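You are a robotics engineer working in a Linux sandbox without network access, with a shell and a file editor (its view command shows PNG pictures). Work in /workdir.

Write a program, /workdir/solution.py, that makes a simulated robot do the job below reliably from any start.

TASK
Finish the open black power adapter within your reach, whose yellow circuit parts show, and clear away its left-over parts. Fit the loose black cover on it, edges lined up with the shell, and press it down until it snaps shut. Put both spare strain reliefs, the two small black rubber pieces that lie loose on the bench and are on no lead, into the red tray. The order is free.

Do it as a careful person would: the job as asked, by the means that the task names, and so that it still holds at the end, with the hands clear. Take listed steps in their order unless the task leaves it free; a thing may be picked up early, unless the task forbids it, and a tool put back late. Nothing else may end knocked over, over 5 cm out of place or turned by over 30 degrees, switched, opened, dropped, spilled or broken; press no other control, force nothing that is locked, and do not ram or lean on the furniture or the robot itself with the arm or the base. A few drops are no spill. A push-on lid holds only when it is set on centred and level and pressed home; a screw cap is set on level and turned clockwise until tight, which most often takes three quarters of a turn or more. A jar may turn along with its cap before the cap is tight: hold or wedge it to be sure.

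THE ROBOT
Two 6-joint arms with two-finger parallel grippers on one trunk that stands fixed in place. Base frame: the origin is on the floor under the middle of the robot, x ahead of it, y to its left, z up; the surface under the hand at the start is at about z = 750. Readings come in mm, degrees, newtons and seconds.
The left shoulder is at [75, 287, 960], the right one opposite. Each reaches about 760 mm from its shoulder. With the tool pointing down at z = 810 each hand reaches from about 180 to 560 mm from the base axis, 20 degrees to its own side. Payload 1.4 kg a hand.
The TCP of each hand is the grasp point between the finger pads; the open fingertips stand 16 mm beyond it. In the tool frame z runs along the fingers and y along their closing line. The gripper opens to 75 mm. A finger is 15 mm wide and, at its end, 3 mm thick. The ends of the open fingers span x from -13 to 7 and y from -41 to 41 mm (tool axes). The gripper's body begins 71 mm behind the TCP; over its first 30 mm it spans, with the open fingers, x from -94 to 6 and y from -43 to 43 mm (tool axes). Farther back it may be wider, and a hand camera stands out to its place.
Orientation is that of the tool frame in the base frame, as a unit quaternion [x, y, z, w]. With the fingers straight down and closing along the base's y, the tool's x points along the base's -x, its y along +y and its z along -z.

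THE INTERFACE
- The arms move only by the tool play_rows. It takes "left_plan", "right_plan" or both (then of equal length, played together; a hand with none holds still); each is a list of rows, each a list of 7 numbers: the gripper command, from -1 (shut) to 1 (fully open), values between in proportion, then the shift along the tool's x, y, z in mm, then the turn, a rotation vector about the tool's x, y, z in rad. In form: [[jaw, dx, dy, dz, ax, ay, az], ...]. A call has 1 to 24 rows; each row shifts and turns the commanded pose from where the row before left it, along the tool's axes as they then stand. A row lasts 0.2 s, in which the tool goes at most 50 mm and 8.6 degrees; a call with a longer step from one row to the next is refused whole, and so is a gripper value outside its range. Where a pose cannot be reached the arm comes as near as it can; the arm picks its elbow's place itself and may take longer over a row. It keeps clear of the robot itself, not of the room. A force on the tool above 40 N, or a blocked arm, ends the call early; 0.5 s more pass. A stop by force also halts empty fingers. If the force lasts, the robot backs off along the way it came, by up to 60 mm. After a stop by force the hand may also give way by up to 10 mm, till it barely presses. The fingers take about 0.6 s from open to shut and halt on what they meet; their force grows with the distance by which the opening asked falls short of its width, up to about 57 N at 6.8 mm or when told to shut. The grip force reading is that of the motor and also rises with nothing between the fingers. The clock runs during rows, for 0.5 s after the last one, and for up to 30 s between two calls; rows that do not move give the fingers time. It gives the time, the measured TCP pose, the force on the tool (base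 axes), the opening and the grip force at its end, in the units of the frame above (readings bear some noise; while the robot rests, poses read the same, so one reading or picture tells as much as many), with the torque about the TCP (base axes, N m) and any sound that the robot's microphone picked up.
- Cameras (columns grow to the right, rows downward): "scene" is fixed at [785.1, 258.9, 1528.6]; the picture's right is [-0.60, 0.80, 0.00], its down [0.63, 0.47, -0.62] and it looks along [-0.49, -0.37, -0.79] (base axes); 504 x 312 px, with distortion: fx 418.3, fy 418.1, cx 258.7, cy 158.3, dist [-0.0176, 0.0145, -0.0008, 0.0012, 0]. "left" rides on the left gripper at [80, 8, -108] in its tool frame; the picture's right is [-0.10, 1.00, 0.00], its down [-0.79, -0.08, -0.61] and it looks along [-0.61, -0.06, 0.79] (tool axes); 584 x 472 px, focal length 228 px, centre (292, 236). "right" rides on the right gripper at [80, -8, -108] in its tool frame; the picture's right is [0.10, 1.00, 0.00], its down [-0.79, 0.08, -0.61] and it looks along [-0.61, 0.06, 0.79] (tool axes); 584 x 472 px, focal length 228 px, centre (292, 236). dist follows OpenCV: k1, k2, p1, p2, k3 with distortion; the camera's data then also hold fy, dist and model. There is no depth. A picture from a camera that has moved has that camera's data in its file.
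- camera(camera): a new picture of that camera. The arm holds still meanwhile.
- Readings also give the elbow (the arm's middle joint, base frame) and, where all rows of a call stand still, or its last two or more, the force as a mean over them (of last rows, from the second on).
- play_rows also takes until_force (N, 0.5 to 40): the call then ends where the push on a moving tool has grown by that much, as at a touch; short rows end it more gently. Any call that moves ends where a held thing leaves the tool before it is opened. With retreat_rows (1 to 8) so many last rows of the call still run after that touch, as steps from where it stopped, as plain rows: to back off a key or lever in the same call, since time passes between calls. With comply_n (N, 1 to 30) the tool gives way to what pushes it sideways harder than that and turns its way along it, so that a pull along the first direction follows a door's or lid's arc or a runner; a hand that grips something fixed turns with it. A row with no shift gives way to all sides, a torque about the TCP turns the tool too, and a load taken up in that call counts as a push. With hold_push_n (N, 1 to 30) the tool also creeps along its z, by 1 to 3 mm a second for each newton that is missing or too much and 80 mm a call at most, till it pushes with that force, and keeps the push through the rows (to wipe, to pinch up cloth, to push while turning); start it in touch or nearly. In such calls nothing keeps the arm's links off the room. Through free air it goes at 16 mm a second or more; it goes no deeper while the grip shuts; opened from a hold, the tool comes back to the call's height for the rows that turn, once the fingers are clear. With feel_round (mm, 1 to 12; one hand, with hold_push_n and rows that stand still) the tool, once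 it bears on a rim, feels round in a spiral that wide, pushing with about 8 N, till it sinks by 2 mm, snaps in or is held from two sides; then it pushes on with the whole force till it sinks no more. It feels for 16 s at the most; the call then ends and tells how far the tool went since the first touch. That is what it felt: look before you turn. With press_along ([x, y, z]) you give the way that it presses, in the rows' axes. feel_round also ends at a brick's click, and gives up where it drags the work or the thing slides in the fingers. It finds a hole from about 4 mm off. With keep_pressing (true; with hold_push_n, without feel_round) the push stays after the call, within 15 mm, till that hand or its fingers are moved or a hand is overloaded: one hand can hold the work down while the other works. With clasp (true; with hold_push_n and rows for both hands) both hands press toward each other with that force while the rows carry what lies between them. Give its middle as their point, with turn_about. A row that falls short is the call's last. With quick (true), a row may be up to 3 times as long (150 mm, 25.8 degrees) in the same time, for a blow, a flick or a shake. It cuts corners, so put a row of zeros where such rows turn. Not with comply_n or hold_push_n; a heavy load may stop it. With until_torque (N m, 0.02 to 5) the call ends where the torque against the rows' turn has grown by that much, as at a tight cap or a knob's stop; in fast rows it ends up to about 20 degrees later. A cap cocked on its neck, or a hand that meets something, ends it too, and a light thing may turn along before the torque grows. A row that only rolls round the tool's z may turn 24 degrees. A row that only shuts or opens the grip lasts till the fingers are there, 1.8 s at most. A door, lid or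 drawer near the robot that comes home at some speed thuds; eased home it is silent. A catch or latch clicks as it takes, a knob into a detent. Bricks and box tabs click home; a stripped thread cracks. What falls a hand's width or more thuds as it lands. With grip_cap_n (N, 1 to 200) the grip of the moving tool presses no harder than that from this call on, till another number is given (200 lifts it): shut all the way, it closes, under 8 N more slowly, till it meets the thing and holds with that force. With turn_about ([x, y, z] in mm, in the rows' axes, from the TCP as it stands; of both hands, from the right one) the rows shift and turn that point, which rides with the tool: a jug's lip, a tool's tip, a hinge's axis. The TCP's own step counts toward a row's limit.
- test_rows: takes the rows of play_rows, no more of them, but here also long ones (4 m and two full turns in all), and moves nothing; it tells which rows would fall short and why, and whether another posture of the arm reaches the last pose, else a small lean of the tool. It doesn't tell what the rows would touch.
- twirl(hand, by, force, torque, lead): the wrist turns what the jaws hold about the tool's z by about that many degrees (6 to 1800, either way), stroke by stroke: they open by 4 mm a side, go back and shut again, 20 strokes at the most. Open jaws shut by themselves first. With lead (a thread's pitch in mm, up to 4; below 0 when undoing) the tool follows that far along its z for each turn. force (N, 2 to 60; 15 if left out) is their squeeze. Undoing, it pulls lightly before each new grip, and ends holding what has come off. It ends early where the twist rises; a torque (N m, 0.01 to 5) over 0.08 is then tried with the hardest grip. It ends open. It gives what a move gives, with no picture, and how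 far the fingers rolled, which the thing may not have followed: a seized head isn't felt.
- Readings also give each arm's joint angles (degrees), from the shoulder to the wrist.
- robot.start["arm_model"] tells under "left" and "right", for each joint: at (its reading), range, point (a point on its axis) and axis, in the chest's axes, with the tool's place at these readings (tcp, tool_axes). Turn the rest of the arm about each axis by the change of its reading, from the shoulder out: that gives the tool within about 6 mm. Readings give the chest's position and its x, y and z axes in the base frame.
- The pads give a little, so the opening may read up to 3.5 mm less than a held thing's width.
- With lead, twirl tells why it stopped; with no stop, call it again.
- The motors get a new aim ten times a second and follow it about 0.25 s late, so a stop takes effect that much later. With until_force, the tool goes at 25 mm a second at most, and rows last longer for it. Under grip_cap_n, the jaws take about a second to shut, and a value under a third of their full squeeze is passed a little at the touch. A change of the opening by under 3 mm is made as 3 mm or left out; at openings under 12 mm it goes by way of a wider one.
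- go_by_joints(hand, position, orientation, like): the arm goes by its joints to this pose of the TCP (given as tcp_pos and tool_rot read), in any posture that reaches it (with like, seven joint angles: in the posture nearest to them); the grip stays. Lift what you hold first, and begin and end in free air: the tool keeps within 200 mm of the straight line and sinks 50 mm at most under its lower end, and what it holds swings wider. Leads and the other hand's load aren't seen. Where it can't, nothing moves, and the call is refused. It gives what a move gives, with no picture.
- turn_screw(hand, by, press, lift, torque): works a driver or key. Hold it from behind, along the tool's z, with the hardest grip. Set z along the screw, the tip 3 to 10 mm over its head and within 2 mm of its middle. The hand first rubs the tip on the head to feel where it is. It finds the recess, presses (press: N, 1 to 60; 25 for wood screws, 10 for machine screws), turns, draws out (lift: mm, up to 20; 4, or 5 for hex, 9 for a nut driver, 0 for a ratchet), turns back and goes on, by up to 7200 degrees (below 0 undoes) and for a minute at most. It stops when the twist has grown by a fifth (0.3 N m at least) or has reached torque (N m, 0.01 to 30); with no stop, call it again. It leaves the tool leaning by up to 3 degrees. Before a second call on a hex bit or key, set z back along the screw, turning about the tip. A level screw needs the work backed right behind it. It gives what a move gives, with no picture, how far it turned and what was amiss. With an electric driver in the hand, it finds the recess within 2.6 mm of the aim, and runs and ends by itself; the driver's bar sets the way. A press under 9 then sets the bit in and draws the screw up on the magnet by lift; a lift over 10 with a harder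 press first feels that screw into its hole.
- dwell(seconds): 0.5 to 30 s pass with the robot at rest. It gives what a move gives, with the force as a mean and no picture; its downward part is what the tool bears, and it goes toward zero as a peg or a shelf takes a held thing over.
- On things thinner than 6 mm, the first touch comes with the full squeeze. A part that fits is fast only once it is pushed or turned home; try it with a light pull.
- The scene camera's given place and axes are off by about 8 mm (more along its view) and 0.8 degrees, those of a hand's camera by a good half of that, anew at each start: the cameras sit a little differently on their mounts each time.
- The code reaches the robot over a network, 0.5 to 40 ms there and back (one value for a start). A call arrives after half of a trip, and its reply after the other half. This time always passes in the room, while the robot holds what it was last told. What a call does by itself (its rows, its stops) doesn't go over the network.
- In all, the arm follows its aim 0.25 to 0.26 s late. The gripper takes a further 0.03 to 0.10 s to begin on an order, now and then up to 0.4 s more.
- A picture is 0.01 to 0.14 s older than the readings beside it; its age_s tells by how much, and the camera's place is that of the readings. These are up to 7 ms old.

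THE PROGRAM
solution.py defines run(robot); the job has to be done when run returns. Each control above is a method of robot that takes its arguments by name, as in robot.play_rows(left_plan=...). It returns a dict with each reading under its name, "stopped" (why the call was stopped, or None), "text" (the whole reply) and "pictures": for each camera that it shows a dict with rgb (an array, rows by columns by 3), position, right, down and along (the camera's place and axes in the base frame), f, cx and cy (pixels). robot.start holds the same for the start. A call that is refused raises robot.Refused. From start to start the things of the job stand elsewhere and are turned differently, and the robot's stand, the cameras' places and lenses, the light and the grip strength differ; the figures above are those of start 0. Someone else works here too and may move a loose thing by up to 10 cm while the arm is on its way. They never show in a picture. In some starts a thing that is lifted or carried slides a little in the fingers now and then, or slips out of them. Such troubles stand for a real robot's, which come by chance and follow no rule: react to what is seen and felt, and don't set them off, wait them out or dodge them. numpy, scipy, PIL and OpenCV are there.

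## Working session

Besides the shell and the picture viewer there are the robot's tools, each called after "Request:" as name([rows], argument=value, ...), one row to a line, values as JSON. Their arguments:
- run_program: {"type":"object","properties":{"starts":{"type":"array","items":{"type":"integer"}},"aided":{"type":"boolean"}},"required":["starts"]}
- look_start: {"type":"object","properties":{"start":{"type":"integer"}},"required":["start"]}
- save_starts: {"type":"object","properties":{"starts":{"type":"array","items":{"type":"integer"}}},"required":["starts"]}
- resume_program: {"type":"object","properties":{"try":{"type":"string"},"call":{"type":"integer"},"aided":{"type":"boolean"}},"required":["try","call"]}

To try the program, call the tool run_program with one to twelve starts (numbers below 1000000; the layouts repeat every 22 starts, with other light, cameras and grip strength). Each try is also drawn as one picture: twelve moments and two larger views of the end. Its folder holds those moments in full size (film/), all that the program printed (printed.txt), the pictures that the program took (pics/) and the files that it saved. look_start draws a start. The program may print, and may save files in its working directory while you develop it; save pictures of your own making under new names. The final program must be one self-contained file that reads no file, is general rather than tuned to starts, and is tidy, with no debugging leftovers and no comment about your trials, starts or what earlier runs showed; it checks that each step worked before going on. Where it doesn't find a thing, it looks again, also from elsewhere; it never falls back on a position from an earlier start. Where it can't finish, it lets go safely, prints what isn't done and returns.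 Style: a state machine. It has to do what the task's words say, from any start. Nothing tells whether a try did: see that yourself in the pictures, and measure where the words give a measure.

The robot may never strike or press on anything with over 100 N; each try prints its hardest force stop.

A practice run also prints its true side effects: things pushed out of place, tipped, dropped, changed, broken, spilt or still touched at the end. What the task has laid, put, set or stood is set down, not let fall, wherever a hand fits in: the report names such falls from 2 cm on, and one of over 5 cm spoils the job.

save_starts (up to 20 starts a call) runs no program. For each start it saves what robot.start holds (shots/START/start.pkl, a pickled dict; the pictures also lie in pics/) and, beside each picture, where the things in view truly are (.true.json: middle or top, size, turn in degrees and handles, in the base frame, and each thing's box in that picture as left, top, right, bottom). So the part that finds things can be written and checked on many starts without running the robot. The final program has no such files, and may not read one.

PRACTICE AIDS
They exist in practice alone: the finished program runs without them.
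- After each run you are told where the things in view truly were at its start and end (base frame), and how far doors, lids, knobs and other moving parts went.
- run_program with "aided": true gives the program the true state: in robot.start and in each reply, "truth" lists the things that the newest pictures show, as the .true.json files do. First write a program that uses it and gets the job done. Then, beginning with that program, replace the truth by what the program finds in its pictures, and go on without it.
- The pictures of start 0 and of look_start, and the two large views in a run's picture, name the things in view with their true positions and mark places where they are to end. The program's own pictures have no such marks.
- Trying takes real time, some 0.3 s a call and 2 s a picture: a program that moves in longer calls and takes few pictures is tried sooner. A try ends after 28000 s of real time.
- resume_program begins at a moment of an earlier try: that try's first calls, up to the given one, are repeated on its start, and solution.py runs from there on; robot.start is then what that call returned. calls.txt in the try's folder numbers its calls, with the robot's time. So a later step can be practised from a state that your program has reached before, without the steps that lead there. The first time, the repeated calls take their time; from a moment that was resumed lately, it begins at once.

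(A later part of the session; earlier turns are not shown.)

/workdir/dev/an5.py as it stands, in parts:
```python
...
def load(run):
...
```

```bash
cd /workdir; cat src/c_arm.py; cat src/d_things.py
```

```text
# ---------------------------------------------------------------- the arms

class Arm:
    """One arm with its hand and camera. Poses given to it are true poses in the bench frame."""

    JOINTS = [0, 1, 3, 4, 5, 6]
    PLAY = np.array([0.17, 0.8, 0.38, 0.38, 0.22, 0.18])     # how far friction holds each joint back
    LEVER = np.array([9.0, 9.0, 5.0, 4.0, 3.0, 1.2])         # mm at the hand per degree
    ELBOW_BENT = 30.0                                        # beyond this the arm is too nearly straight

    def __init__(self, robot, side):
        self.robot, self.side = robot, side
        start = robot.start
        model = start["arm_model"][side]
        self.zero, self.limits, self.pivots, self.axes = (
            np.array(model[key], float)[self.JOINTS] for key in ("at", "range", "point", "axis"))
        self.axes /= norm(self.axes, axis=1)[:, None]
        self.zero_tool = frame(Rotation.from_matrix(np.transpose(model["tool_axes"])).as_matrix(), model["tcp"])
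        self.chest = frame(Rotation.from_matrix(np.transpose(start["chest axes"])).as_matrix(),
                           start["chest position"])
        self.from_base = np.eye(4)
        self.error = np.zeros(6)          # from the pose that is read to the true one
        self.placed = False               # whether a picture has told that error yet
        self.jaw = 1.0
        self.note(start)
        self.aim = self.joints.copy()     # the joint angles that the motors are told
        self.sag = np.zeros(6)            # the lead of the aim at which a joint is pulled neither way
        self.play_width = self.PLAY.copy()
        self.way = np.zeros(6)            # the way that each joint last went
        self.nominal_mount = inv(self.read_pose) @ View(start["pictures"][side]).pose
        self.mount = self.nominal_mount

    # Kinematics

    def forward(self, joints):
        """The pose that is read at these joint angles, and its slopes by them."""
        link = self.from_base @ self.chest
        pivots, axes = np.zeros((6, 3)), np.zeros((6, 3))
        for k, rotation in enumerate(turn(self.axes * (joints - self.zero)[:, None])):
            pivots[k], axes[k] = apply(link, self.pivots[k]), link[:3, :3] @ self.axes[k]
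            link = link @ frame(rotation, self.pivots[k] - rotation @ self.pivots[k])
        pose = link @ self.zero_tool
        return pose, np.vstack([np.radians(np.cross(axes, pose[:3, 3] - pivots)).T, axes.T])

    def inverse(self, pose, joints):
        """Joint angles near the given ones at which that pose is read, and what is left over."""
        weight = np.array([1, 1, 1, 3, 3, 3.0])
        for _ in range(25):
            reached, slopes = self.forward(joints)
            miss, slopes = between(reached, pose) * weight, slopes * weight[:, None]
            if norm(miss) < 0.02:
                break
            step = np.linalg.solve(slopes.T @ slopes + 0.005 * np.eye(6), slopes.T @ miss)
            joints = np.clip(joints + step * min(1, 25 / max(abs(step).max(), 1e-9)), *self.limits.T)
            joints[2] = max(joints[2], 16.0)
        return joints, norm(miss)

    def to_read(self, pose):
        return nudged(pose, -self.error)

    def joints_for(self, pose, spare=0.0):
        """Joint angles for a true pose, or None where it is not within easy reach."""
        joints, miss = self.inverse(self.to_read(pose), np.array([30.0, 50, 60, 50, 90, 0]))
        margin = np.minimum(joints - self.limits[:, 0], self.limits[:, 1] - joints).min()
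        return joints if miss < 0.3 and joints[2] > self.ELBOW_BENT + spare and margin > 3 + spare / 2 else None

    # Readings

    def note(self, reply):
        self.reply = reply
        joints = np.array(reply[self.side + "_joint angles"], float)[self.JOINTS]
        pose, slopes = self.forward(joints)
        # The angles are read in tenths of a degree; the tool's position is read more finely.
        rest = apply(self.from_base, reply[self.side + "_tcp_pos"]) - pose[:3, 3]
        self.joints = joints + np.linalg.pinv(slopes[:3]) @ rest
        self.read_pose = self.forward(self.joints)[0]
        self.opening = reply[self.side + "_width"]
        self.force = self.from_base[:3, :3] @ reply[self.side + "_ft_force"]

    def use_bench(self, bench):
        self.from_base = inv(bench)
        self.note(self.reply)

    @property
    def pose(self):
        return nudged(self.read_pose, self.error)

    # Motion

    def play(self, path, still=0, **options):
        """Send the aim through these joint angles; tells whether the arm went the whole way."""
        rows, last = [], self.forward(self.aim)[0]
        for joints in path:
            pose = self.forward(joints)[0]
            rows.append([self.jaw, *map(float, apply(inv(last), pose[:3, 3])),
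                         *map(float, Rotation.from_matrix(last[:3, :3].T @ pose[:3, :3]).as_rotvec())])
            last = pose
        rows += [[self.jaw] + [0.0] * 6] * still
        for first in range(0, len(rows), 24):
            reply = self.robot.play_rows(**{self.side + "_plan": rows[first:first + 24]}, **options)
            self.note(reply)
            if reply["stopped"] or "out of reach" in reply["text"]:
                self.aim = self.joints.copy()
                return False
        if len(path):
            self.aim = path[-1]
        return True

    def path_to(self, goal, pace, straight=True):
        """Joint angles, a row apart, from the present aim to the goal."""
        start, end = self.forward(self.aim)[0], self.forward(goal)[0]
        way = between(start, end)
        swing = 0 if straight else np.max(abs(goal - self.aim) * self.LEVER)
        count = int(max(norm(way[:3]), swing, norm(way[3:]) * 5) / pace) + 1
        path = []
        for share in np.arange(1, count) / count:
            joints = self.aim + share * (goal - self.aim)
            path.append(self.inverse(nudged(start, share * way), joints)[0] if straight else joints)
        return path + [goal]

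    def drive(self, goal, pace, straight=True, **options):
        """Go to these joint angles, aiming each past its goal by what friction will hold it back."""
        before = self.joints
        way = np.sign(goal - before)
        lead = self.sag + way * self.play_width
        if not self.play(self.path_to(goal + lead, pace, straight), **options):
            return False
        surprise = self.aim - self.joints - lead
        went = (self.joints - before) * way > 0.1
        surprise = np.where(went | (surprise * way > 0), surprise, 0)
        turned = (way == -self.way) & (abs(goal - before) < 6)
        self.play_width = np.clip(self.play_width + 0.3 * turned * way * surprise, 0.4 * self.PLAY, 2 * self.PLAY)
        self.sag += np.where(turned, 0.3, 0.6) * surprise
        self.way = way
        return True

    def move(self, pose, pace=20.0, straight=True, **options):
        goal = self.inverse(self.to_read(pose), self.joints)[0] if straight else self.joints_for(pose, -8)
        return goal is not None and self.drive(goal, pace, straight, **options)

    def step_to(self, pose, **options):
        """A short step to the pose's height that makes up half of the other misses, since each step scatters."""
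        return self.move(nudged(self.pose, between(self.pose, pose) * [0.5, 0.5, 1, 0.5, 0.5, 0.5]), 10.0, **options)

    def settle(self, pose, slack=(1.5, 1.5, 2.5), pace=20.0):
        """Go to the pose and correct until the readings agree with it within the slack (x, y, z)."""
        slack = np.r_[slack, 1.0, 1.0, 1.0]
        if not self.move(pose, pace):
            return False
        for _ in range(5):
            miss = between(self.pose, pose)
            if np.all(abs(miss) < slack) or not self.move(nudged(self.pose, 0.65 * miss), pace):
                break
        return np.all(abs(between(self.pose, pose)) < 3 * slack)

    def set_opening(self, opening, **options):
        self.jaw = float(np.clip(2 * opening / FULL_OPENING - 1, -1, 1))
        return self.play([], still=3, **options)

    # Sight

    def view_of(self, picture):
        view = View(picture)
        view.pose = self.mount
        for part in hand_parts(self.opening):
            view.hidden |= view.silhouette(part, 3 if self.mount is not self.nominal_mount else 12)
        view.pose = self.from_base @ View(picture).pose
        return view

    def place(self, view):
        """Place a view by the bench's edges, and learn from it how far the readings are off."""
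        near, wide = np.array([3, 0, 3, 1, 1, 1.0]), np.array([12, 0, 9, 3, 3, 3.0])
        fits = [fit_bench(view, self.pose, self.mount, near)] if self.placed else []
        for spread in (near * 1.5, wide):
            if not fits or max(share for _, share in fits) < 0.55:
                fits.append(fit_bench(view, align_bench(view, self.pose, self.mount, spread), self.mount, spread))
        tool, share = max(fits, key=lambda fit: fit[1])
        view.placed = share > 0.35
        if view.placed:
            self.error, self.placed = between(self.read_pose, tool), True
        view.pose = self.pose @ self.mount
        view.balance()
        return view

    def look(self):
        return self.place(self.view_of(self.robot.camera(camera=self.side)["pictures"][self.side]))


# -------------------------------------------------------------- the things

def yellow(rgb):
    r, g, b = np.moveaxis(rgb, -1, 0)
    return (g > 0.85 * r) & (g < 1.2 * r) & (g - b > 0.2 * g) & (g > 110)


def black(rgb):
    r, g, b = np.moveaxis(rgb, -1, 0)
    return (r < 180) & (r - b < 0.2 * r + 8) & (g - (r + b) / 2 < 0.06 * g + 6)


def redness(rgb):
    r, g, b = np.moveaxis(rgb, -1, 0)
    return 255 * ramp((r - np.maximum(1.3 * g, b)) / (r + 20), 0.15, 0.35)


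def opened(mask, size):
    return cv2.morphologyEx(mask.astype(np.uint8), cv2.MORPH_OPEN, disk(size)) > 0


def closed(mask, size):
    return cv2.morphologyEx(mask.astype(np.uint8), cv2.MORPH_CLOSE, disk(size)) > 0


def long_axis(blob):
    """The middle of a blob's least rectangle, the yaw of its long side, and its sides."""
    middle, sides, angle = cv2.minAreaRect(blob.astype(np.float32))
    return np.array(middle), wrapped(angle + 90 * (sides[1] > sides[0]), 180), sorted(sides, reverse=True)


def footprint(pose, points, margin=0.0):
    """Which of the points (x, y) lie on a case at that pose."""
    local = abs((points - pose[:2, 3]) @ pose[:2, :2])
    return (local[..., 0] < CASE_LENGTH / 2 + margin) & (local[..., 1] < CASE_WIDTH / 2 + margin)


def within_reach(spot, bench):
    return norm(apply(bench, [*spot[:2], 0])[:2]) < 780


def shell_clutter(view, shell):
    """Pixels at which the circuit parts and the lead break the shell's outline."""
    parts = box((-46, 48), (-26, 26), (SHELL_HEIGHT, PARTS_HEIGHT))
    lead = box((-CASE_LENGTH / 2 - 22, -CASE_LENGTH / 2), LEAD_EXIT + np.array([-7, 7]), (8, 24))
    return view.silhouette(apply(shell, parts), 2) | view.silhouette(apply(shell, lead), 2)


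def fit_shell(view, shell, spread, coarse=None, hidden=0):
    """Fit the open shell; spread and coarse are given as x, y, yaw."""
    def level(steps):
        return None if steps is None else [steps[0], steps[1], 0, 0, 0, steps[2]]

    shell, _ = fit_shape(view, SHELL, shell, level(spread), level(coarse), hidden | shell_clutter(view, shell))
    return fit_shape(view, SHELL, shell, level(spread), None, hidden | shell_clutter(view, shell))


def find_shell(view, bench):
    """The open adapter's pose, found by its yellow transformer, or None."""
    tops, rims = TopView(view, BOARD_Z + 30), TopView(view, BOARD_Z + 12)
    case = cv2.GaussianBlur(np.float32(woodiness(rims.rgb) < 0.5) * (rims.rgb[..., 0] < 120), (0, 0), 2)
    band = rounded_box(CASE_LENGTH, CASE_WIDTH, 6, [(0, 3)])[:, :2]
    band = np.vstack([band * share + np.roll(band, 1, axis=0) * (1 - share) for share in np.linspace(0, 1, 9)])
    found = []
    for blob in tops.blobs(opened(closed(yellow(tops.rgb), 3), 11)):
        if not 450 < len(blob) < 2200 or not within_reach(blob.mean(axis=0), bench):
            continue
        poses = [flat(*blob.mean(axis=0), BOARD_Z, yaw) @ flat(-TRANSFORMER[0], -TRANSFORMER[1], 0, 0)
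                 for yaw in range(-88, 90, 4)]

        def fit(pose):
            inside, outside = ((band * scale @ pose[:2, :2].T + pose[:2, 3] - rims.origin)[:, ::-1]
                               for scale in (1, [1.25, 1.45]))
            return np.mean(sample(case, inside) - sample(case, outside))

        found.append(fit_shell(view, max(poses, key=fit), [5, 5, 3], [4, 4, 3]))
    return max(found, key=lambda fit: fit[1]) if found else (None, 0.0)


def find_cases(view, bench, shape, shell=None):
    """Smooth black boxes of the adapter's size that lie flat on the bench: poses and supports, the best first."""
    top = TopView(view, BOARD_Z + shape[:, 2].max() - 4)
    mask = black(top.rgb)
    if shell is not None:
        mask &= sample(view.silhouette(apply(shell, OPEN_ADAPTER)), top.pixels) == 0
    found = []
    for blob in top.blobs(opened(closed(mask, 3), 37)):
        middle, yaw, _ = long_axis(blob)
        if 2500 < len(blob) < 14000 and within_reach(middle, bench):
            ground = surface_height(middle[0] + np.linspace(-30, 30, 7)).max()
            found.append(fit_shape(view, shape, flat(*middle, ground, yaw), [5, 5, 1, 1, 1, 3], [7, 7, 0, 0, 0, 5]))
    return sorted(found, key=lambda fit: -fit[1])


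def find_tray(view, bench):
    """The red tray's pose and its support."""
    top = TopView(view, TRAY_RIM_Z, xs=(-220, 400))
    blobs = [blob for blob in top.blobs(closed(redness(top.rgb) > 128, 15))
             if len(blob) > 12000 and within_reach(blob.mean(axis=0), bench)]
    if not blobs:
        return None, 0.0
    middle, yaw, _ = long_axis(blobs[0])
    image = np.float32(255 - redness(view.rgb * view.gain))
    fits = [fit_shape(view, TRAY, flat(*middle, BENCH_Z, yaw + quarter), [9, 9, 3, 0, 0, 5], [14, 14, 0, 0, 0, 7],
                      image=image) for quarter in (0, 90)]
    return max(fits, key=lambda fit: fit[1])
```

```bash
cd /workdir; for f in dev/x1.py dev/x3.py dev/x4.py dev/off.py dev/logtail.py dev/build.sh dev/mont.py dev/plot.py dev/cal4.py; do echo "#### $f"; cat $f; done
```

```text
#### dev/x1.py
def P(p): return np.r_[p[:3,3], Rotation.from_matrix(p[:3,:3]).as_rotvec(degrees=True)]
PAD = np.array([-3.0, 0, 10])
def cover_hold(lean, forward=0.0):
    """tool pose in the cover's frame"""
    axes = pointing(0, lean)
    low = (axes @ [6, 0, TIP_Z])[2]
    return frame(axes, [forward - (axes @ PAD)[0], 0, 3.5 - low])
def run(robot):
    left, right = Arm(robot, "left"), Arm(robot, "right")
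    pics = robot.start["pictures"]
    bench = find_bench(View(pics["scene"]), [a.view_of(pics[a.side]) for a in (left, right)])
    for a in (left, right): a.use_bench(bench)
    arm = left
    views = [arm.place(arm.view_of(pics["left"]))]
    print('err', arm.error)
    for x, y, z, lean in ((-190, 0, 930, 0), (-130, 60, 930, 10), (-60, 50, 900, 20)):
        goal = frame(pointing(0, lean), [x, y, z])
        ok = arm.move(goal, 40, straight=False)
        pass
        views.append(arm.look())
    arm.mount, sup = fit_mount(views, arm.nominal_mount, arm.opening)
    print('mount', arm.mount[:3,3]-arm.nominal_mount[:3,3], sup)
    v = arm.look()
    shell, s1 = find_shell(v, bench); cover, s2 = find_cases(v, bench, COVER, shell)[0]
    print('shell', P(shell), s1, 'cover', P(cover), s2)
    for lean in range(10, 50, 3):
        hold = cover_hold(lean)
        if all(arm.joints_for(p @ hold, 15) is not None for p in (cover, raised(shell, 17), raised(shell, 60))): break
    print('lean', lean)
    for h in (50, 25):
        arm.settle(raised(cover @ hold, h))
        v = arm.look()
        cover, s2 = fit_shape(v, COVER, cover, [5, 5, 1, .5, .5, 3], [3, 5, 0, 0, 0, 2]); shell, s1 = fit_shell(v, shell, [3, 5, 2], [2, 5, 1])
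        cover = flat(*cover[:2, 3], BOARD_Z, yaw_of(cover))
    arm.move(raised(cover @ hold, 10), 8)
    for h in (6, 3, 0): arm.step_to(raised(cover @ hold, h))
    arm.set_opening(0, grip_cap_n=40)
    v = arm.look(); c, s2 = fit_shape(v, COVER, cover, [5, 5, 1, .5, .5, 3]); print('grip', arm.opening, between(c @ hold, arm.pose))
    held = inv(arm.pose) @ c
    arm.move(raised(arm.pose, 45), 10)
    v = arm.look(); c, s2 = fit_shape(v, COVER, arm.pose @ held, [4, 2, 3, 1, 4, 1]); held = inv(arm.pose) @ c
    arm.move(raised(shell, 52) @ inv(held), 15)
    arm.move(raised(shell, 38) @ inv(held), 10)
    v = arm.look(); shell, s1 = fit_shell(v, shell, [1, 4, .5], [0, 4, 0], hidden=v.silhouette(apply(arm.pose @ held, COVER), 3))
    print('CALL', len(robot.log) - 1)
    _pickle.dump(({k: v for k, v in vars(arm).items() if k != 'robot'}, held, shell), open('state.pkl', 'wb'))
    fit(arm, held, shell, (0, 0, 0))

def fit(arm, held, shell, off):
    goal = shell @ flat(off[0], off[1], 0, off[2])
    def show(look):
        s = ''
        if look:
            v = arm.look(); c, s2 = fit_shape(v, COVER, arm.pose @ held, [4, 2, 3, 1, 4, 1]); sh, s1 = fit_shell(v, shell, [1, 4, .5], None, hidden=v.silhouette(apply(c, COVER), 3))
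            s = 'slip %s %.2f shell %s %.2f' % (P(inv(arm.pose @ held) @ c)[[0, 2, 4]], s2, between(shell, sh)[[0, 1, 5]], s1)
        print(P(inv(shell) @ arm.pose @ held), arm.force, s)
    for h in (34, 31, 28, 25, 22, 20, 18, 16, 14):
        arm.step_to(raised(goal, h) @ inv(held))
        if h < 28: show(h in (25, 14))
    down = (arm.pose[:3, :3].T @ [0, 0, -1]).tolist()
    for n in (10, 20, 30):
        arm.play([], still=12, hold_push_n=n, press_along=down); show(True)
    arm.set_opening(75); show(True)
    arm.aim = arm.joints.copy(); arm.move(raised(arm.pose, 50)); arm.look()
#### dev/x3.py
def P(p): return np.r_[p[:3,3], Rotation.from_matrix(p[:3,:3]).as_rotvec(degrees=True)]
def run(robot):
    V, held, shell = _pickle.load(open('/workdir/runs/013_start3/state.pkl', 'rb'))
    arm = Arm.__new__(Arm); vars(arm).update(V); arm.robot = robot
    def look(shell, held):
        v = arm.look(); c, s2 = fit_shape(v, COVER, arm.pose @ held, [1, .5, 1, .3, 2, .3])
        sh, s1 = fit_shell(v, shell, [2, 3, 1], None, hidden=v.silhouette(apply(c, COVER), 3))
        return sh, inv(arm.pose) @ c
    for off in [(0, 0), (0, -1), (0, -2), (0, -3), (0, 1), (0, 2), (2, 0), (-2, 0), (-4, 0), (0, 0)]:
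        sag = arm.sag.copy(); pw = arm.play_width.copy()
        goal = lambda h: raised(shell @ flat(off[0], off[1], 0, 0), h) @ inv(held)
        arm.move(raised(arm.pose, 30), 15); arm.move(goal(52), 10); arm.move(goal(40), 10); arm.step_to(goal(37))
        shell, held = look(shell, held); s0 = shell
        tr = []
        for h in np.arange(35, 10, -2.):
            arm.step_to(goal(h)); rel = P(inv(shell) @ arm.pose @ held); tr.append((h, *rel[:3], arm.force[2]))
            if rel[2] - h > 2.5 and arm.force[2] > 3: break
        shell, held = look(shell, held)
        print(off, 'end', P(inv(shell) @ arm.pose @ held), 'shell', between(s0, shell)[[0, 1, 5]], 'yaw %.1f' % yaw_of(shell))
        print('   y', np.array(tr)[:, 2], 'z', np.array(tr)[-4:, 3], 'f', np.array(tr)[-4:, 4])
        arm.sag, arm.play_width = sag, pw
#### dev/x4.py
def P(p): return np.r_[p[:3,3], Rotation.from_matrix(p[:3,:3]).as_rotvec(degrees=True)]
PAD = np.array([-3.0, 0, 10])
def cover_hold(lean, forward=0.0):
    """tool pose in the cover's frame"""
    axes = pointing(0, lean)
    low = (axes @ [6, 0, TIP_Z])[2]
    return frame(axes, [forward - (axes @ PAD)[0], 0, 3.5 - low])
def run(robot):
    left, right = Arm(robot, "left"), Arm(robot, "right")
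    pics = robot.start["pictures"]
    bench = find_bench(View(pics["scene"]), [a.view_of(pics[a.side]) for a in (left, right)])
    for a in (left, right): a.use_bench(bench)
    arm = left
    views = [arm.place(arm.view_of(pics["left"]))]
    print('err', arm.error)
    for x, y, z, lean in ((-190, 0, 930, 0), (-130, 60, 930, 10), (-60, 50, 900, 20)):
        goal = frame(pointing(0, lean), [x, y, z])
        ok = arm.move(goal, 40, straight=False)
        pass
        views.append(arm.look())
    arm.mount, sup = fit_mount(views, arm.nominal_mount, arm.opening)
    print('mount', arm.mount[:3,3]-arm.nominal_mount[:3,3], sup)
    v = arm.look()
    shell, s1 = find_shell(v, bench); cover, s2 = find_cases(v, bench, COVER, shell)[0]
    print('shell', P(shell), s1, 'cover', P(cover), s2)
    x0, y0 = shell[:2, 3]
    for dx, dy, z, lean, yaw in [(0, 0, 825, 20, 0), (-25, 0, 825, 8, 0), (20, 0, 825, 35, 0), (0, 0, 870, 20, 0), (-40, 0, 860, 0, 0), (0, -60, 825, 20, 0), (0, -20, 830, 20, 30), (0, 20, 830, 20, -35), (10, 50, 825, 25, 0), (0, 95, 810, 25, 0), (0, 95, 850, 25, 0), (10, 95, 805, 38, 0), (0, 130, 820, 25, -25), (0, 60, 830, 15, -70)]:
        arm.move(raised(frame(pointing(yaw, lean), [x0 + dx, y0 + dy, z]), 15), 30); arm.move(frame(pointing(yaw, lean), [x0 + dx, y0 + dy, z])); arm.look()
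#### dev/off.py
from main import *
import pickle,json,time,sys
from mont import mont
np.set_printoptions(precision=1,suppress=True,linewidth=200)
class R: pass
def true_bench(T):
    B=flat(0,0,0,-45); ad=[t['centre'] for t in T if t['name']=='closed power adapter'][0]
    return flat((apply(inv(B),ad)[0]+16.2)*2**.5,0,0,-45)
def tpose(T,name,B):
    return [np.r_[apply(inv(B),t['centre']),wrapped(t['yaw']+90+45,360),t['tilt']] for t in T if t['name']==name]
def start_views(s):
    r=R(); r.start=pickle.load(open(f'../shots/{s}/start.pkl','rb'))
    arms=[Arm(r,h) for h in ('left','right')]
    T=[t for c in ('scene','left','right') for t in json.load(open(f'../shots/{s}/pics/000_{c}.true.json'))['things']]
    T=list({(t['name'],tuple(t['centre'])):t for t in T}.values())
    B=find_bench(View(r.start['pictures']['scene']),[a.view_of(r.start['pictures'][a.side]) for a in arms])
    for a in arms: a.use_bench(B)
    return B,T,[a.place(a.view_of(r.start['pictures'][a.side])) for a in arms]+[scene_view(r.start['pictures']['scene'],B)]
def old_views(run):
    L=pickle.load(open(f'../runs/{run}/log.pkl','rb')); r=R(); r.start=L[0][2]
    arms={h:Arm(r,h) for h in ('left','right')}; T=r.start['truth']
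    B=true_bench(T)
    for a in arms.values(): a.use_bench(B)
    out=[]
    for t,k,rep in L:
        if t=='shot':
            a=arms[k[0]]; a.note(rep); v=a.place(a.view_of(rep['pictures'][k[0]])); v.tag=k; v.error=a.error; out.append(v)
    return B,T,out
def bgr(x): return np.clip(x,0,255).astype(np.uint8)[:,:,::-1].copy()
def draw(im,v,shape,pose,col=(255,0,255),sc=1,hidden=0):
    p,_=outline(v,shape,pose); px=v.project(apply(pose,p))
    for q in px[v.shows(px,hidden)]: cv2.circle(im,tuple(np.round((q+.5)*sc-.5).astype(int)),0,col,-1)
def P(p): return np.r_[p[:3,3], Rotation.from_matrix(p[:3,:3]).as_rotvec(degrees=True)]
def run_views(run, side='left', pre=None, mount=None):
    """all pictures of one arm in a logged run, placed"""
    L=pickle.load(open(f'../runs/{run}/log.pkl','rb'))
    if pre: L=pickle.load(open(f'../runs/{pre[0]}/log.pkl','rb'))[:pre[1]+1]+L[1:]
    r=R(); r.start=L[0][2]; arms=[Arm(r,h) for h in ('left','right')]; pics=r.start['pictures']
    B=find_bench(View(pics['scene']),[a.view_of(pics[a.side]) for a in arms]); a=arms[side=='right']; a.use_bench(B)
    out=[a.place(a.view_of(pics[side]))]; out[0].call=0
    for i,(n,k,rep) in enumerate(L[1:],1):
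        if n!='camera': a.note(rep)
        elif k['camera']==side:
            v=a.place(a.view_of(rep['pictures'][side])); v.call=i; v.tool=a.pose; v.opening=a.opening; v.error=a.error; out.append(v)
            if len(out)==4: a.mount=fit_mount(out,a.nominal_mount,a.opening)[0]
    return B,out
def line(im,v,pts,col,sc):
    px=(v.project(pts)+.5)*sc-.5
    for q in px: cv2.circle(im,tuple(np.round(q).astype(int)),1,col,-1)
def dense(ring,n=3.):
    out=[]
    for a,b in zip(ring,np.roll(ring,-1,0)):
        k=max(1,int(norm(b-a)/n)); out+=[a+(b-a)*t/k for t in range(k)]
    return np.array(out)
def zoom(v,pts,sc,gain=1.5,pad=8):
    px=v.project(pts); lo=np.maximum(px.min(0)-pad,0).astype(int); hi=(px.max(0)+pad).astype(int)
    im=cv2.resize(bgr(255*(v.rgb/255*gain)**.8),None,fx=sc,fy=sc,interpolation=cv2.INTER_CUBIC)
    return im,np.s_[lo[1]*sc:hi[1]*sc,lo[0]*sc:hi[0]*sc]
#### dev/logtail.py


# ---- development only
import pickle as _pickle, traceback as _tb
np.set_printoptions(precision=1, suppress=True, linewidth=200)
class _Logged:
    def __init__(self, robot):
        self._robot, self.start, self.Refused, self.log = robot, robot.start, robot.Refused, [("start", {}, robot.start)]
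    def __getattr__(self, name):
        def call(**kw):
            reply = getattr(self._robot, name)(**kw)
            self.log.append((name, kw, reply))
            extra = [l for l in reply["text"].split("\n") if not l.startswith(("left_", "right_", "chest", "clock", "left joints", "right joints", "taken", "went by"))]
            if extra: print("   #%d %s:" % (len(self.log) - 1, name), " | ".join(extra)[:300])
            return reply
        return call
_run = run
def run(robot):
    logged = _Logged(robot)
    try:
        _run(logged)
    except Exception:
        print(_tb.format_exc())
    finally:
        _pickle.dump(logged.log, open("log.pkl", "wb"))
#### dev/build.sh
#!/bin/bash
# build.sh [tail file]
cd /workdir
cat src/[a-h]_*.py > dev/main.py
if [ -n "$1" ]; then cat dev/main.py dev/$1 dev/logtail.py > solution.py; else cp dev/main.py solution.py; fi
python3 -m py_compile solution.py && wc -l solution.py
#### dev/mont.py
import cv2,sys,numpy as np
def mont(ims,out,cols=3,scale=1,labels=None):
    h=max(i.shape[0] for i in ims); w=max(i.shape[1] for i in ims)
    L=[]
    for k,i in enumerate(ims):
        c=np.zeros((h,w,3),np.uint8); c[:i.shape[0],:i.shape[1]]=i
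        if scale!=1: c=cv2.resize(c,None,fx=scale,fy=scale,interpolation=cv2.INTER_CUBIC if scale>1 else cv2.INTER_AREA)
        if labels: cv2.putText(c,str(labels[k]),(5,18),0,0.55,(0,255,255),2)
        L.append(c)
    while len(L)%cols: L.append(np.zeros_like(L[0]))
    cv2.imwrite(out,np.vstack([np.hstack(L[i:i+cols]) for i in range(0,len(L),cols)]))
if __name__=='__main__':
    fs=sys.argv[3:]
    mont([cv2.imread(f) for f in fs],'/workdir/view/m.png',int(sys.argv[1]),float(sys.argv[2]),[f.split('/')[-1] for f in fs])
#### dev/plot.py
import cv2,numpy as np
COL=[(200,60,0),(0,0,220),(0,150,0),(160,0,160),(0,140,200),(90,90,90)]
def panel(series,w=300,h=240,xl=None,yl=None,title='',line=False):
    im=np.full((h,w,3),255,np.uint8)
    X=np.concatenate([np.asarray(s[0],float) for s in series]); Y=np.concatenate([np.asarray(s[1],float) for s in series])
    xl=xl or (X.min(),X.max()+1e-9); yl=yl or (Y.min(),Y.max()+1e-9)
    fx=lambda x:int(30+(w-40)*(x-xl[0])/(xl[1]-xl[0])); fy=lambda y:int(h-20-(h-40)*(y-yl[0])/(yl[1]-yl[0]))
    cv2.line(im,(fx(0),0),(fx(0),h),(200,200,200)); cv2.line(im,(0,fy(0)),(w,fy(0)),(200,200,200))
    for k,(x,y) in enumerate(series):
        P=[(fx(a),fy(b)) for a,b in zip(x,y)]
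        for p in P: cv2.circle(im,p,2,COL[k%6],-1)
        if line:
            for a,b in zip(P,P[1:]): cv2.line(im,a,b,COL[k%6],1)
    cv2.putText(im,f'{title} x[{xl[0]:.1f},{xl[1]:.1f}] y[{yl[0]:.2f},{yl[1]:.2f}]',(2,12),0,0.4,(0,0,0),1)
    cv2.rectangle(im,(0,0),(w-1,h-1),(0,0,0))
    return im
#### dev/cal4.py
from off import *
import main
from scipy.optimize import least_squares
from scipy.sparse import lil_matrix
np.set_printoptions(precision=2,suppress=True,linewidth=200)
names='sL sW sr sf sH li lh cL cW cr cf cH sx syaw cx cy cyaw tx tz nx nz g1 g2 fx fz ex'.split()
g0=dict(sL=104,sW=58,sr=6,sf=3.5,sH=17,li=2.2,lh=18.5,cL=104,cW=58,cr=6,cf=4,cH=19,sx=-16.2,syaw=2,cx=-11.6,cy=95.2,cyaw=0,tx=-170,tz=750,nx=-66.3,nz=756,g1=-13.15,g2=13.15,fx=74.8,fz=756,ex=0)
def fil(f,n=4): a=np.linspace(0,np.pi/2,n); return f*(1-np.sin(a)),f*(1-np.cos(a))
def shapes(g):
    i,h=fil(g['sf']); S=rounded_box(g['sL'],g['sW'],g['sr'],list(zip(h,i))+[(g['sH'],0)])
    i,h=fil(g['cf']); C=rounded_box(g['cL'],g['cW'],g['cr'],[(0,0)]+list(zip(g['cH']-h,i)))
    return S,C,flat(g['sx'],0,756,g['syaw']),flat(g['cx'],g['cy'],756,g['cyaw'])
def lines(g): return np.array([(g['tx'],g['tz'],1),(g['nx'],g['nz'],1),(g['g1'],756,-1),(g['g2'],756,1),(g['fx'],g['fz'],-1)])
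def lip(g): y=np.arange(-9,20,1.); return np.c_[0*y-g['sL']/2+g['li'],y,0*y+g['lh']]
def hulldist(px,e):
    if not len(e): return np.zeros(0)
    h=px[cv2.convexHull(px.astype(np.float32),returnPoints=False)[:,0]]; d=np.roll(h,-1,0)-h; ok=norm(d,axis=1)>.05; h,d=h[ok],d[ok]; n=d[:,::-1]*[1,-1]/norm(d,axis=1)[:,None]
    n*=np.sign(np.sum(n*(h-px.mean(0)),1))[:,None]
    return (e@n.T-np.sum(h*n,1)).max(1)
def linedist(a,b,e):
    d=(b-a)/norm(b-a); return (e-a)@np.array([d[1],-d[0]])
def whiteline(v):
    return v.silhouette(box((-66.5,-66.2),(-80,80),(750,756)),3)
V=[]
for run in ('015_start6','015_start11'):
    B,W=run_views(run); sh,_=find_shell(W[4],B)
    for v in W[5:]:
        v.pose=flat(0,-sh[1,3],0,0)@v.pose; g=g0; S,C,ps,pc=shapes(g)
        c,s=fit_shape(v,COVER,pc,[.3,6,0,0,0,.3],[0,8,0,0,0,0]); v.pose=flat(0,pc[1,3]-c[1,3],0,0)@v.pose; V.append(v)
g=dict(g0)
for it,reach in enumerate((3,2,2)):
    S,C,ps,pc=shapes(g); main.BENCH_LINES[:]=lines(g); main.BOARDS_NEAR=g['nx']; D=[]
    for v in V:
        d={}; ad=v.silhouette(apply(ps,OPEN_ADAPTER),3); cv=v.silhouette(apply(pc,C),3); wl=whiteline(v)
        parts=v.silhouette(apply(ps,box((-46,48),(-25,25),(17,33))),1)|v.silhouette(apply(ps,box((-74,-48),(-23.5,-12.5),(12,22))),1)
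        for key,sh,p,hid in (('s',S,ps,parts|cv|wl),('c',C,pc,ad|wl)):
            pts,n=outline(v,sh,p); px=v.project(apply(p,pts)); ok=v.shows(px,hid); e,r=steepest_rise(v.lightness,px[ok],n[ok],reach); d[key]=e[r>35]
        pts=apply(ps,lip(g)); px=v.project(pts); n=(px[-1]-px[0])[::-1]*[1,-1]; n/=norm(n); n*=np.sign(n@(v.project(pts[0]+[1,0,0])-px[0]))
        ok=v.shows(px,cv)&(v.pose[0,3]<-85); e,r=steepest_rise(v.lightness,px[ok],np.tile(n,(ok.sum(),1)),reach); d['l']=e[r>35]
        keep=v.hidden.copy(); v.hidden|=ad|cv; ln,pt,e,n,_=bench_edges(v,reach); v.hidden=keep; d['b']=[(k,e[ln==k][::2]) for k in range(5)]
        D.append(d)
    def res_view(v,d,g,geo,pose):
        S,C,ps,pc=geo; out=[hulldist(v.project(apply(ps,S),pose),d['s'])-g['ex'],hulldist(v.project(apply(pc,C),pose),d['c'])-g['ex']]
        a,b=v.project(apply(ps,lip(g)[[0,-1]]),pose); out.append(linedist(a,b,d['l']))
        for k,e in d['b']:
            x,z,_=lines(g)[k]; Rm=pose[:3,:3]; nrm=Rm.T@np.cross(np.array([x,0,z])-pose[:3,3],[0,1,0]); out.append((np.c_[(e-v.centre),np.full(len(e),v.focal)]@nrm)/norm(nrm[:2])*.7)
        return out
    prior=np.array([dict(sL=.2,sW=.2,cL=.2,cW=.2,g1=1,g2=1,syaw=1,cyaw=.05,cH=.3).get(n,3) for n in names])
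    def res(x):
        gg=dict(zip(names,x)); geo=shapes(gg)
        return np.concatenate([np.concatenate(res_view(v,d,gg,geo,nudged(v.pose,x[len(names)+6*k:][:6]))) for k,(v,d) in enumerate(zip(V,D))]+[(x[:len(names)]-[g0[n] for n in names])/prior,[(gg['g1']+gg['g2'])*20]])
    sizes=[len(np.concatenate(res_view(v,d,g,shapes(g),v.pose))) for v,d in zip(V,D)]; N=len(names)
    x=np.r_[[g[n] for n in names],np.zeros(6*len(V))]; own=np.r_[np.repeat(np.arange(len(V)),sizes),-np.ones(N+1,int)]
    for _ in range(4):
        r=res(x); J=np.zeros((len(r),len(x)))
        for k in range(N): xx=x.copy(); xx[k]+=.01; J[:,k]=(res(xx)-r)/.01
        for k in range(6):
            xx=x.copy(); xx[N+k::6]+=.01; dr=(res(xx)-r)/.01; m=own>=0; J[np.flatnonzero(m),N+6*own[m]+k]=dr[m]
        w=np.where(own>=0,1/(1+(r/.6)**2),3); x=x-np.linalg.solve((J.T*w)@J+1e-3*np.eye(len(x)),(J.T*w)@r)
    g=dict(zip(names,x))
    for k,v in enumerate(V): v.pose=nudged(v.pose,x[N+6*k:][:6])
    print({n:round(float(g[n]),2) for n in names},np.median(abs(r)))
for v,d in zip(V,D): print(v.call,v.pose[:3,3].round(),[(len(o),round(float(np.median(o)),1)) if len(o) else 0 for o in res_view(v,d,g,shapes(g),v.pose)[:3]],end=' ; ')
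pickle.dump((g,V),open('cal4.pkl','wb'))
```

View /workdir/start0/pics/000_scene.png

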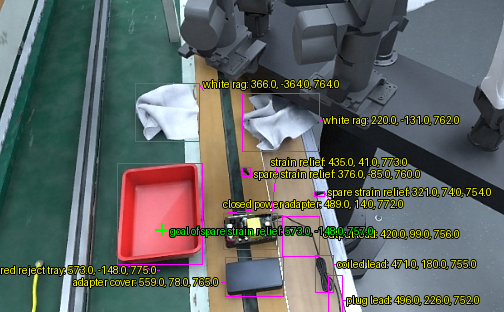

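```bash
cd /workdir; ls runs/013_start3 runs/013_start3/pics runs/015_start6/pics; cat runs/013_start3/calls.txt | cut -c1-150 | head -60; cat shots/3/pics/000_scene.true.json | head -c 3000
```

```text
runs/013_start3:
calls.txt
film
film.png
log.pkl
pics
printed.txt
solution.py
state.pkl

runs/013_start3/pics:
000_left.json
000_left.png
000_right.json
000_right.png
000_scene.json
000_scene.png
002_left.json
002_left.png
004_left.json
004_left.png
007_left.json
007_left.png
008_left.json
008_left.png
012_left.json
012_left.png
017_left.json
017_left.png
024_left.json
024_left.png
026_left.json
026_left.png
030_left.json
030_left.png
035_left.json
035_left.png
042_left.json
042_left.png
045_left.json
045_left.png
047_left.json
047_left.png
050_left.json
050_left.png
052_left.json
052_left.png
054_left.json
054_left.png

runs/015_start6/pics:
000_left.json
000_left.png
000_right.json
000_right.png
000_scene.json
000_scene.png
002_left.json
002_left.png
004_left.json
004_left.png
007_left.json
007_left.png
008_left.json
008_left.png
011_left.json
011_left.png
015_left.json
015_left.png
018_left.json
018_left.png
021_left.json
021_left.png
025_left.json
025_left.png
028_left.json
028_left.png
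032_left.json
032_left.png
035_left.json
035_left.png
039_left.json
039_left.png
042_left.json
042_left.png
046_left.json
046_left.png
049_left.json
049_left.png
052_left.json
052_left.png
056_left.json
056_left.png
1 2.6 s play_rows
2 2.7 s camera
3 3.9 s play_rows
4 3.9 s camera
5 5.1 s play_rows
6 5.1 s camera
7 5.3 s camera
8 7.9 s play_rows
9 8.7 s play_rows
10 9.4 s play_rows
11 9.4 s camera
12 10.3 s play_rows
13 11.0 s play_rows
14 11.8 s play_rows
15 11.8 s camera
16 13.2 s play_rows
17 14.2 s play_rows
18 14.9 s play_rows
19 15.6 s play_rows
20 17.4 s play_rows
21 17.4 s camera
22 19.4 s play_rows
23 19.4 s camera
24 21.4 s play_rows
25 22.8 s play_rows
26 22.8 s camera
27 23.6 s play_rows
28 24.4 s play_rows
29 25.1 s play_rows
30 25.8 s play_rows
31 25.8 s camera
32 26.7 s play_rows
33 27.4 s play_rows
34 28.1 s play_rows
35 28.9 s play_rows
36 30.0 s play_rows
37 30.0 s camera
38 33.1 s play_rows
39 33.1 s camera
40 36.1 s play_rows
41 36.1 s camera
42 39.1 s play_rows
43 39.1 s camera
44 40.0 s play_rows
45 40.1 s camera
46 41.1 s play_rows
47 41.1 s camera
{"time_s": 0.0, "things": [{"name": "closed power adapter", "centre": [489.0, 14.0, 772.0], "size": [58.0, 104.0, 32.0], "yaw": -133.0, "tilt": 0, "foot_top_z": [756.0, 788.0], "box": [246, 214, 299, 249]}, {"name": "spare strain relief", "centre": [322.0, -55.0, 754.0], "size": [10.0, 21.0, 10.0], "yaw": -36.0, "tilt": 9, "foot_top_z": [748.0, 761.0], "box": [289, 162, 294, 171]}, {"name": "red reject tray", "centre": [559.0, -168.0, 775.0], "size": [200.0, 150.0, 50.0], "yaw": -123.0, "tilt": 0, "foot_top_z": [750.0, 800.0], "box": [139, 155, 233, 258]}, {"name": "spare strain relief", "centre": [404.0, -131.0, 760.0], "size": [10.0, 21.0, 10.0], "yaw": -50.0, "tilt": 9, "foot_top_z": [754.0, 767.0], "box":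 [242, 167, 246, 177]}, {"name": "white rag", "centre": [220.0, -131.0, 762.0], "corners": [[252.0, -194.0, 764.0], [297.0, -78.0, 764.0], [138.0, -41.0, 742.0], [146.0, -196.0, 757.0]], "top_z": 795.0, "own_corners": [[306.0, -111.0, 760.0], [252.0, -137.0, 753.0], [191.0, -226.0, 758.0], [138.0, -41.0, 742.0]], "lies_open": 0.49, "box": [262, 95, 337, 152]}, {"name": "output lead", "centre": [420.0, 99.0, 756.0], "corners": [[428.0, 48.0, 773.0], [446.0, 153.0, 754.0], [446.0, 153.0, 754.0], [417.0, 59.0, 764.0]], "top_z": 774.0, "box": [304, 217, 340, 255]}, {"name": "strain relief", "centre": [435.0, 41.0, 773.0], "size": [10.0, 21.0, 10.0], "yaw": -133.0, "tilt": 0, "foot_top_z": [769.0, 778.0], "box": [293, 216, 304, 222]}, {"name": "white rag", "centre": [366.0, -364.0, 764.0], "corners": [[363.0, -448.0, 755.0], [446.0, -328.0, 755.0], [365.0, -242.0, 751.0], [255.0, -400.0, 756.0]], "top_z": 794.0, "own_corners": [[446.0, -328.0, 755.0], [387.0, -353.0, 751.0], [265.0, -423.0, 753.0], [365.0, -242.0, 751.0]], "lies_open": 0.4, "box": [157, 86, 220, 144]}, {"name": "coiled lead", "centre": [471.0, 180.0, 755.0], "size": [76.0, 21.0, 10.0], "yaw": 47.0, "tilt": 0, "foot_top_z": [750.0, 760.0], "box": [337, 255, 353, 290]}, {"name": "plug lead", "centre": [496.0, 226.0, 752.0], "corners": [[469.0, 188.0, 754.0], [532.0, 257.0, 755.0], [532.0, 257.0, 755.0], [468.0, 193.0, 753.0]], "top_z": 755.0, "box": [350, 275, 364, 321]}, {"name": "adapter cover", "centre": [559.0, 78.0, 765.0], "size": [58.0, 104.0, 19.0], "yaw": -135.0, "tilt": 0, "foot_top_z": [756.0, 775.0], "box": [250, 257, 307, 294]}, {"name": "barrel plug", "centre": [547.0, 260.0, 755.0], "size": [10.0, 28.0, 24.0], "yaw": -135.0, "tilt": 90, "foot_top_z": [750.0, 760.0]}]}
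```

```bash
cd /workdir/dev; python3 - <<'E'
import cv2
ims=[cv2.imread(f'../runs/013_start3/pics/{n}_left.png') for n in ('026','030')]
ims=[cv2.resize(i[130:430,130:430],None,fx=2.5,fy=2.5,interpolation=cv2.INTER_CUBIC) for i in ims]
import numpy as np
cv2.imwrite('../view/m.png',np.hstack(ims))
E
python3 -c "
import pickle,sys
sys.path.insert(0,'/workdir/dev')
import main
g,V=pickle.load(open('/workdir/dev/cal4.pkl','rb')); print({k:round(float(v),2) for k,v in g.items()})"
```

```text
{'sL': 103.99, 'sW': 58.0, 'sr': 6.23, 'sf': 2.37, 'sH': 16.86, 'li': 1.88, 'lh': 18.32, 'cL': 104.03, 'cW': 57.95, 'cr': 6.01, 'cf': 3.82, 'cH': 19.1, 'sx': -15.91, 'syaw': 1.99, 'cx': -11.85, 'cy': 95.31, 'cyaw': -0.0, 'tx': -170.47, 'tz': 749.42, 'nx': -65.99, 'nz': 755.43, 'g1': -13.17, 'g2': 13.17, 'fx': 74.16, 'fz': 755.97, 'ex': -0.21}
```

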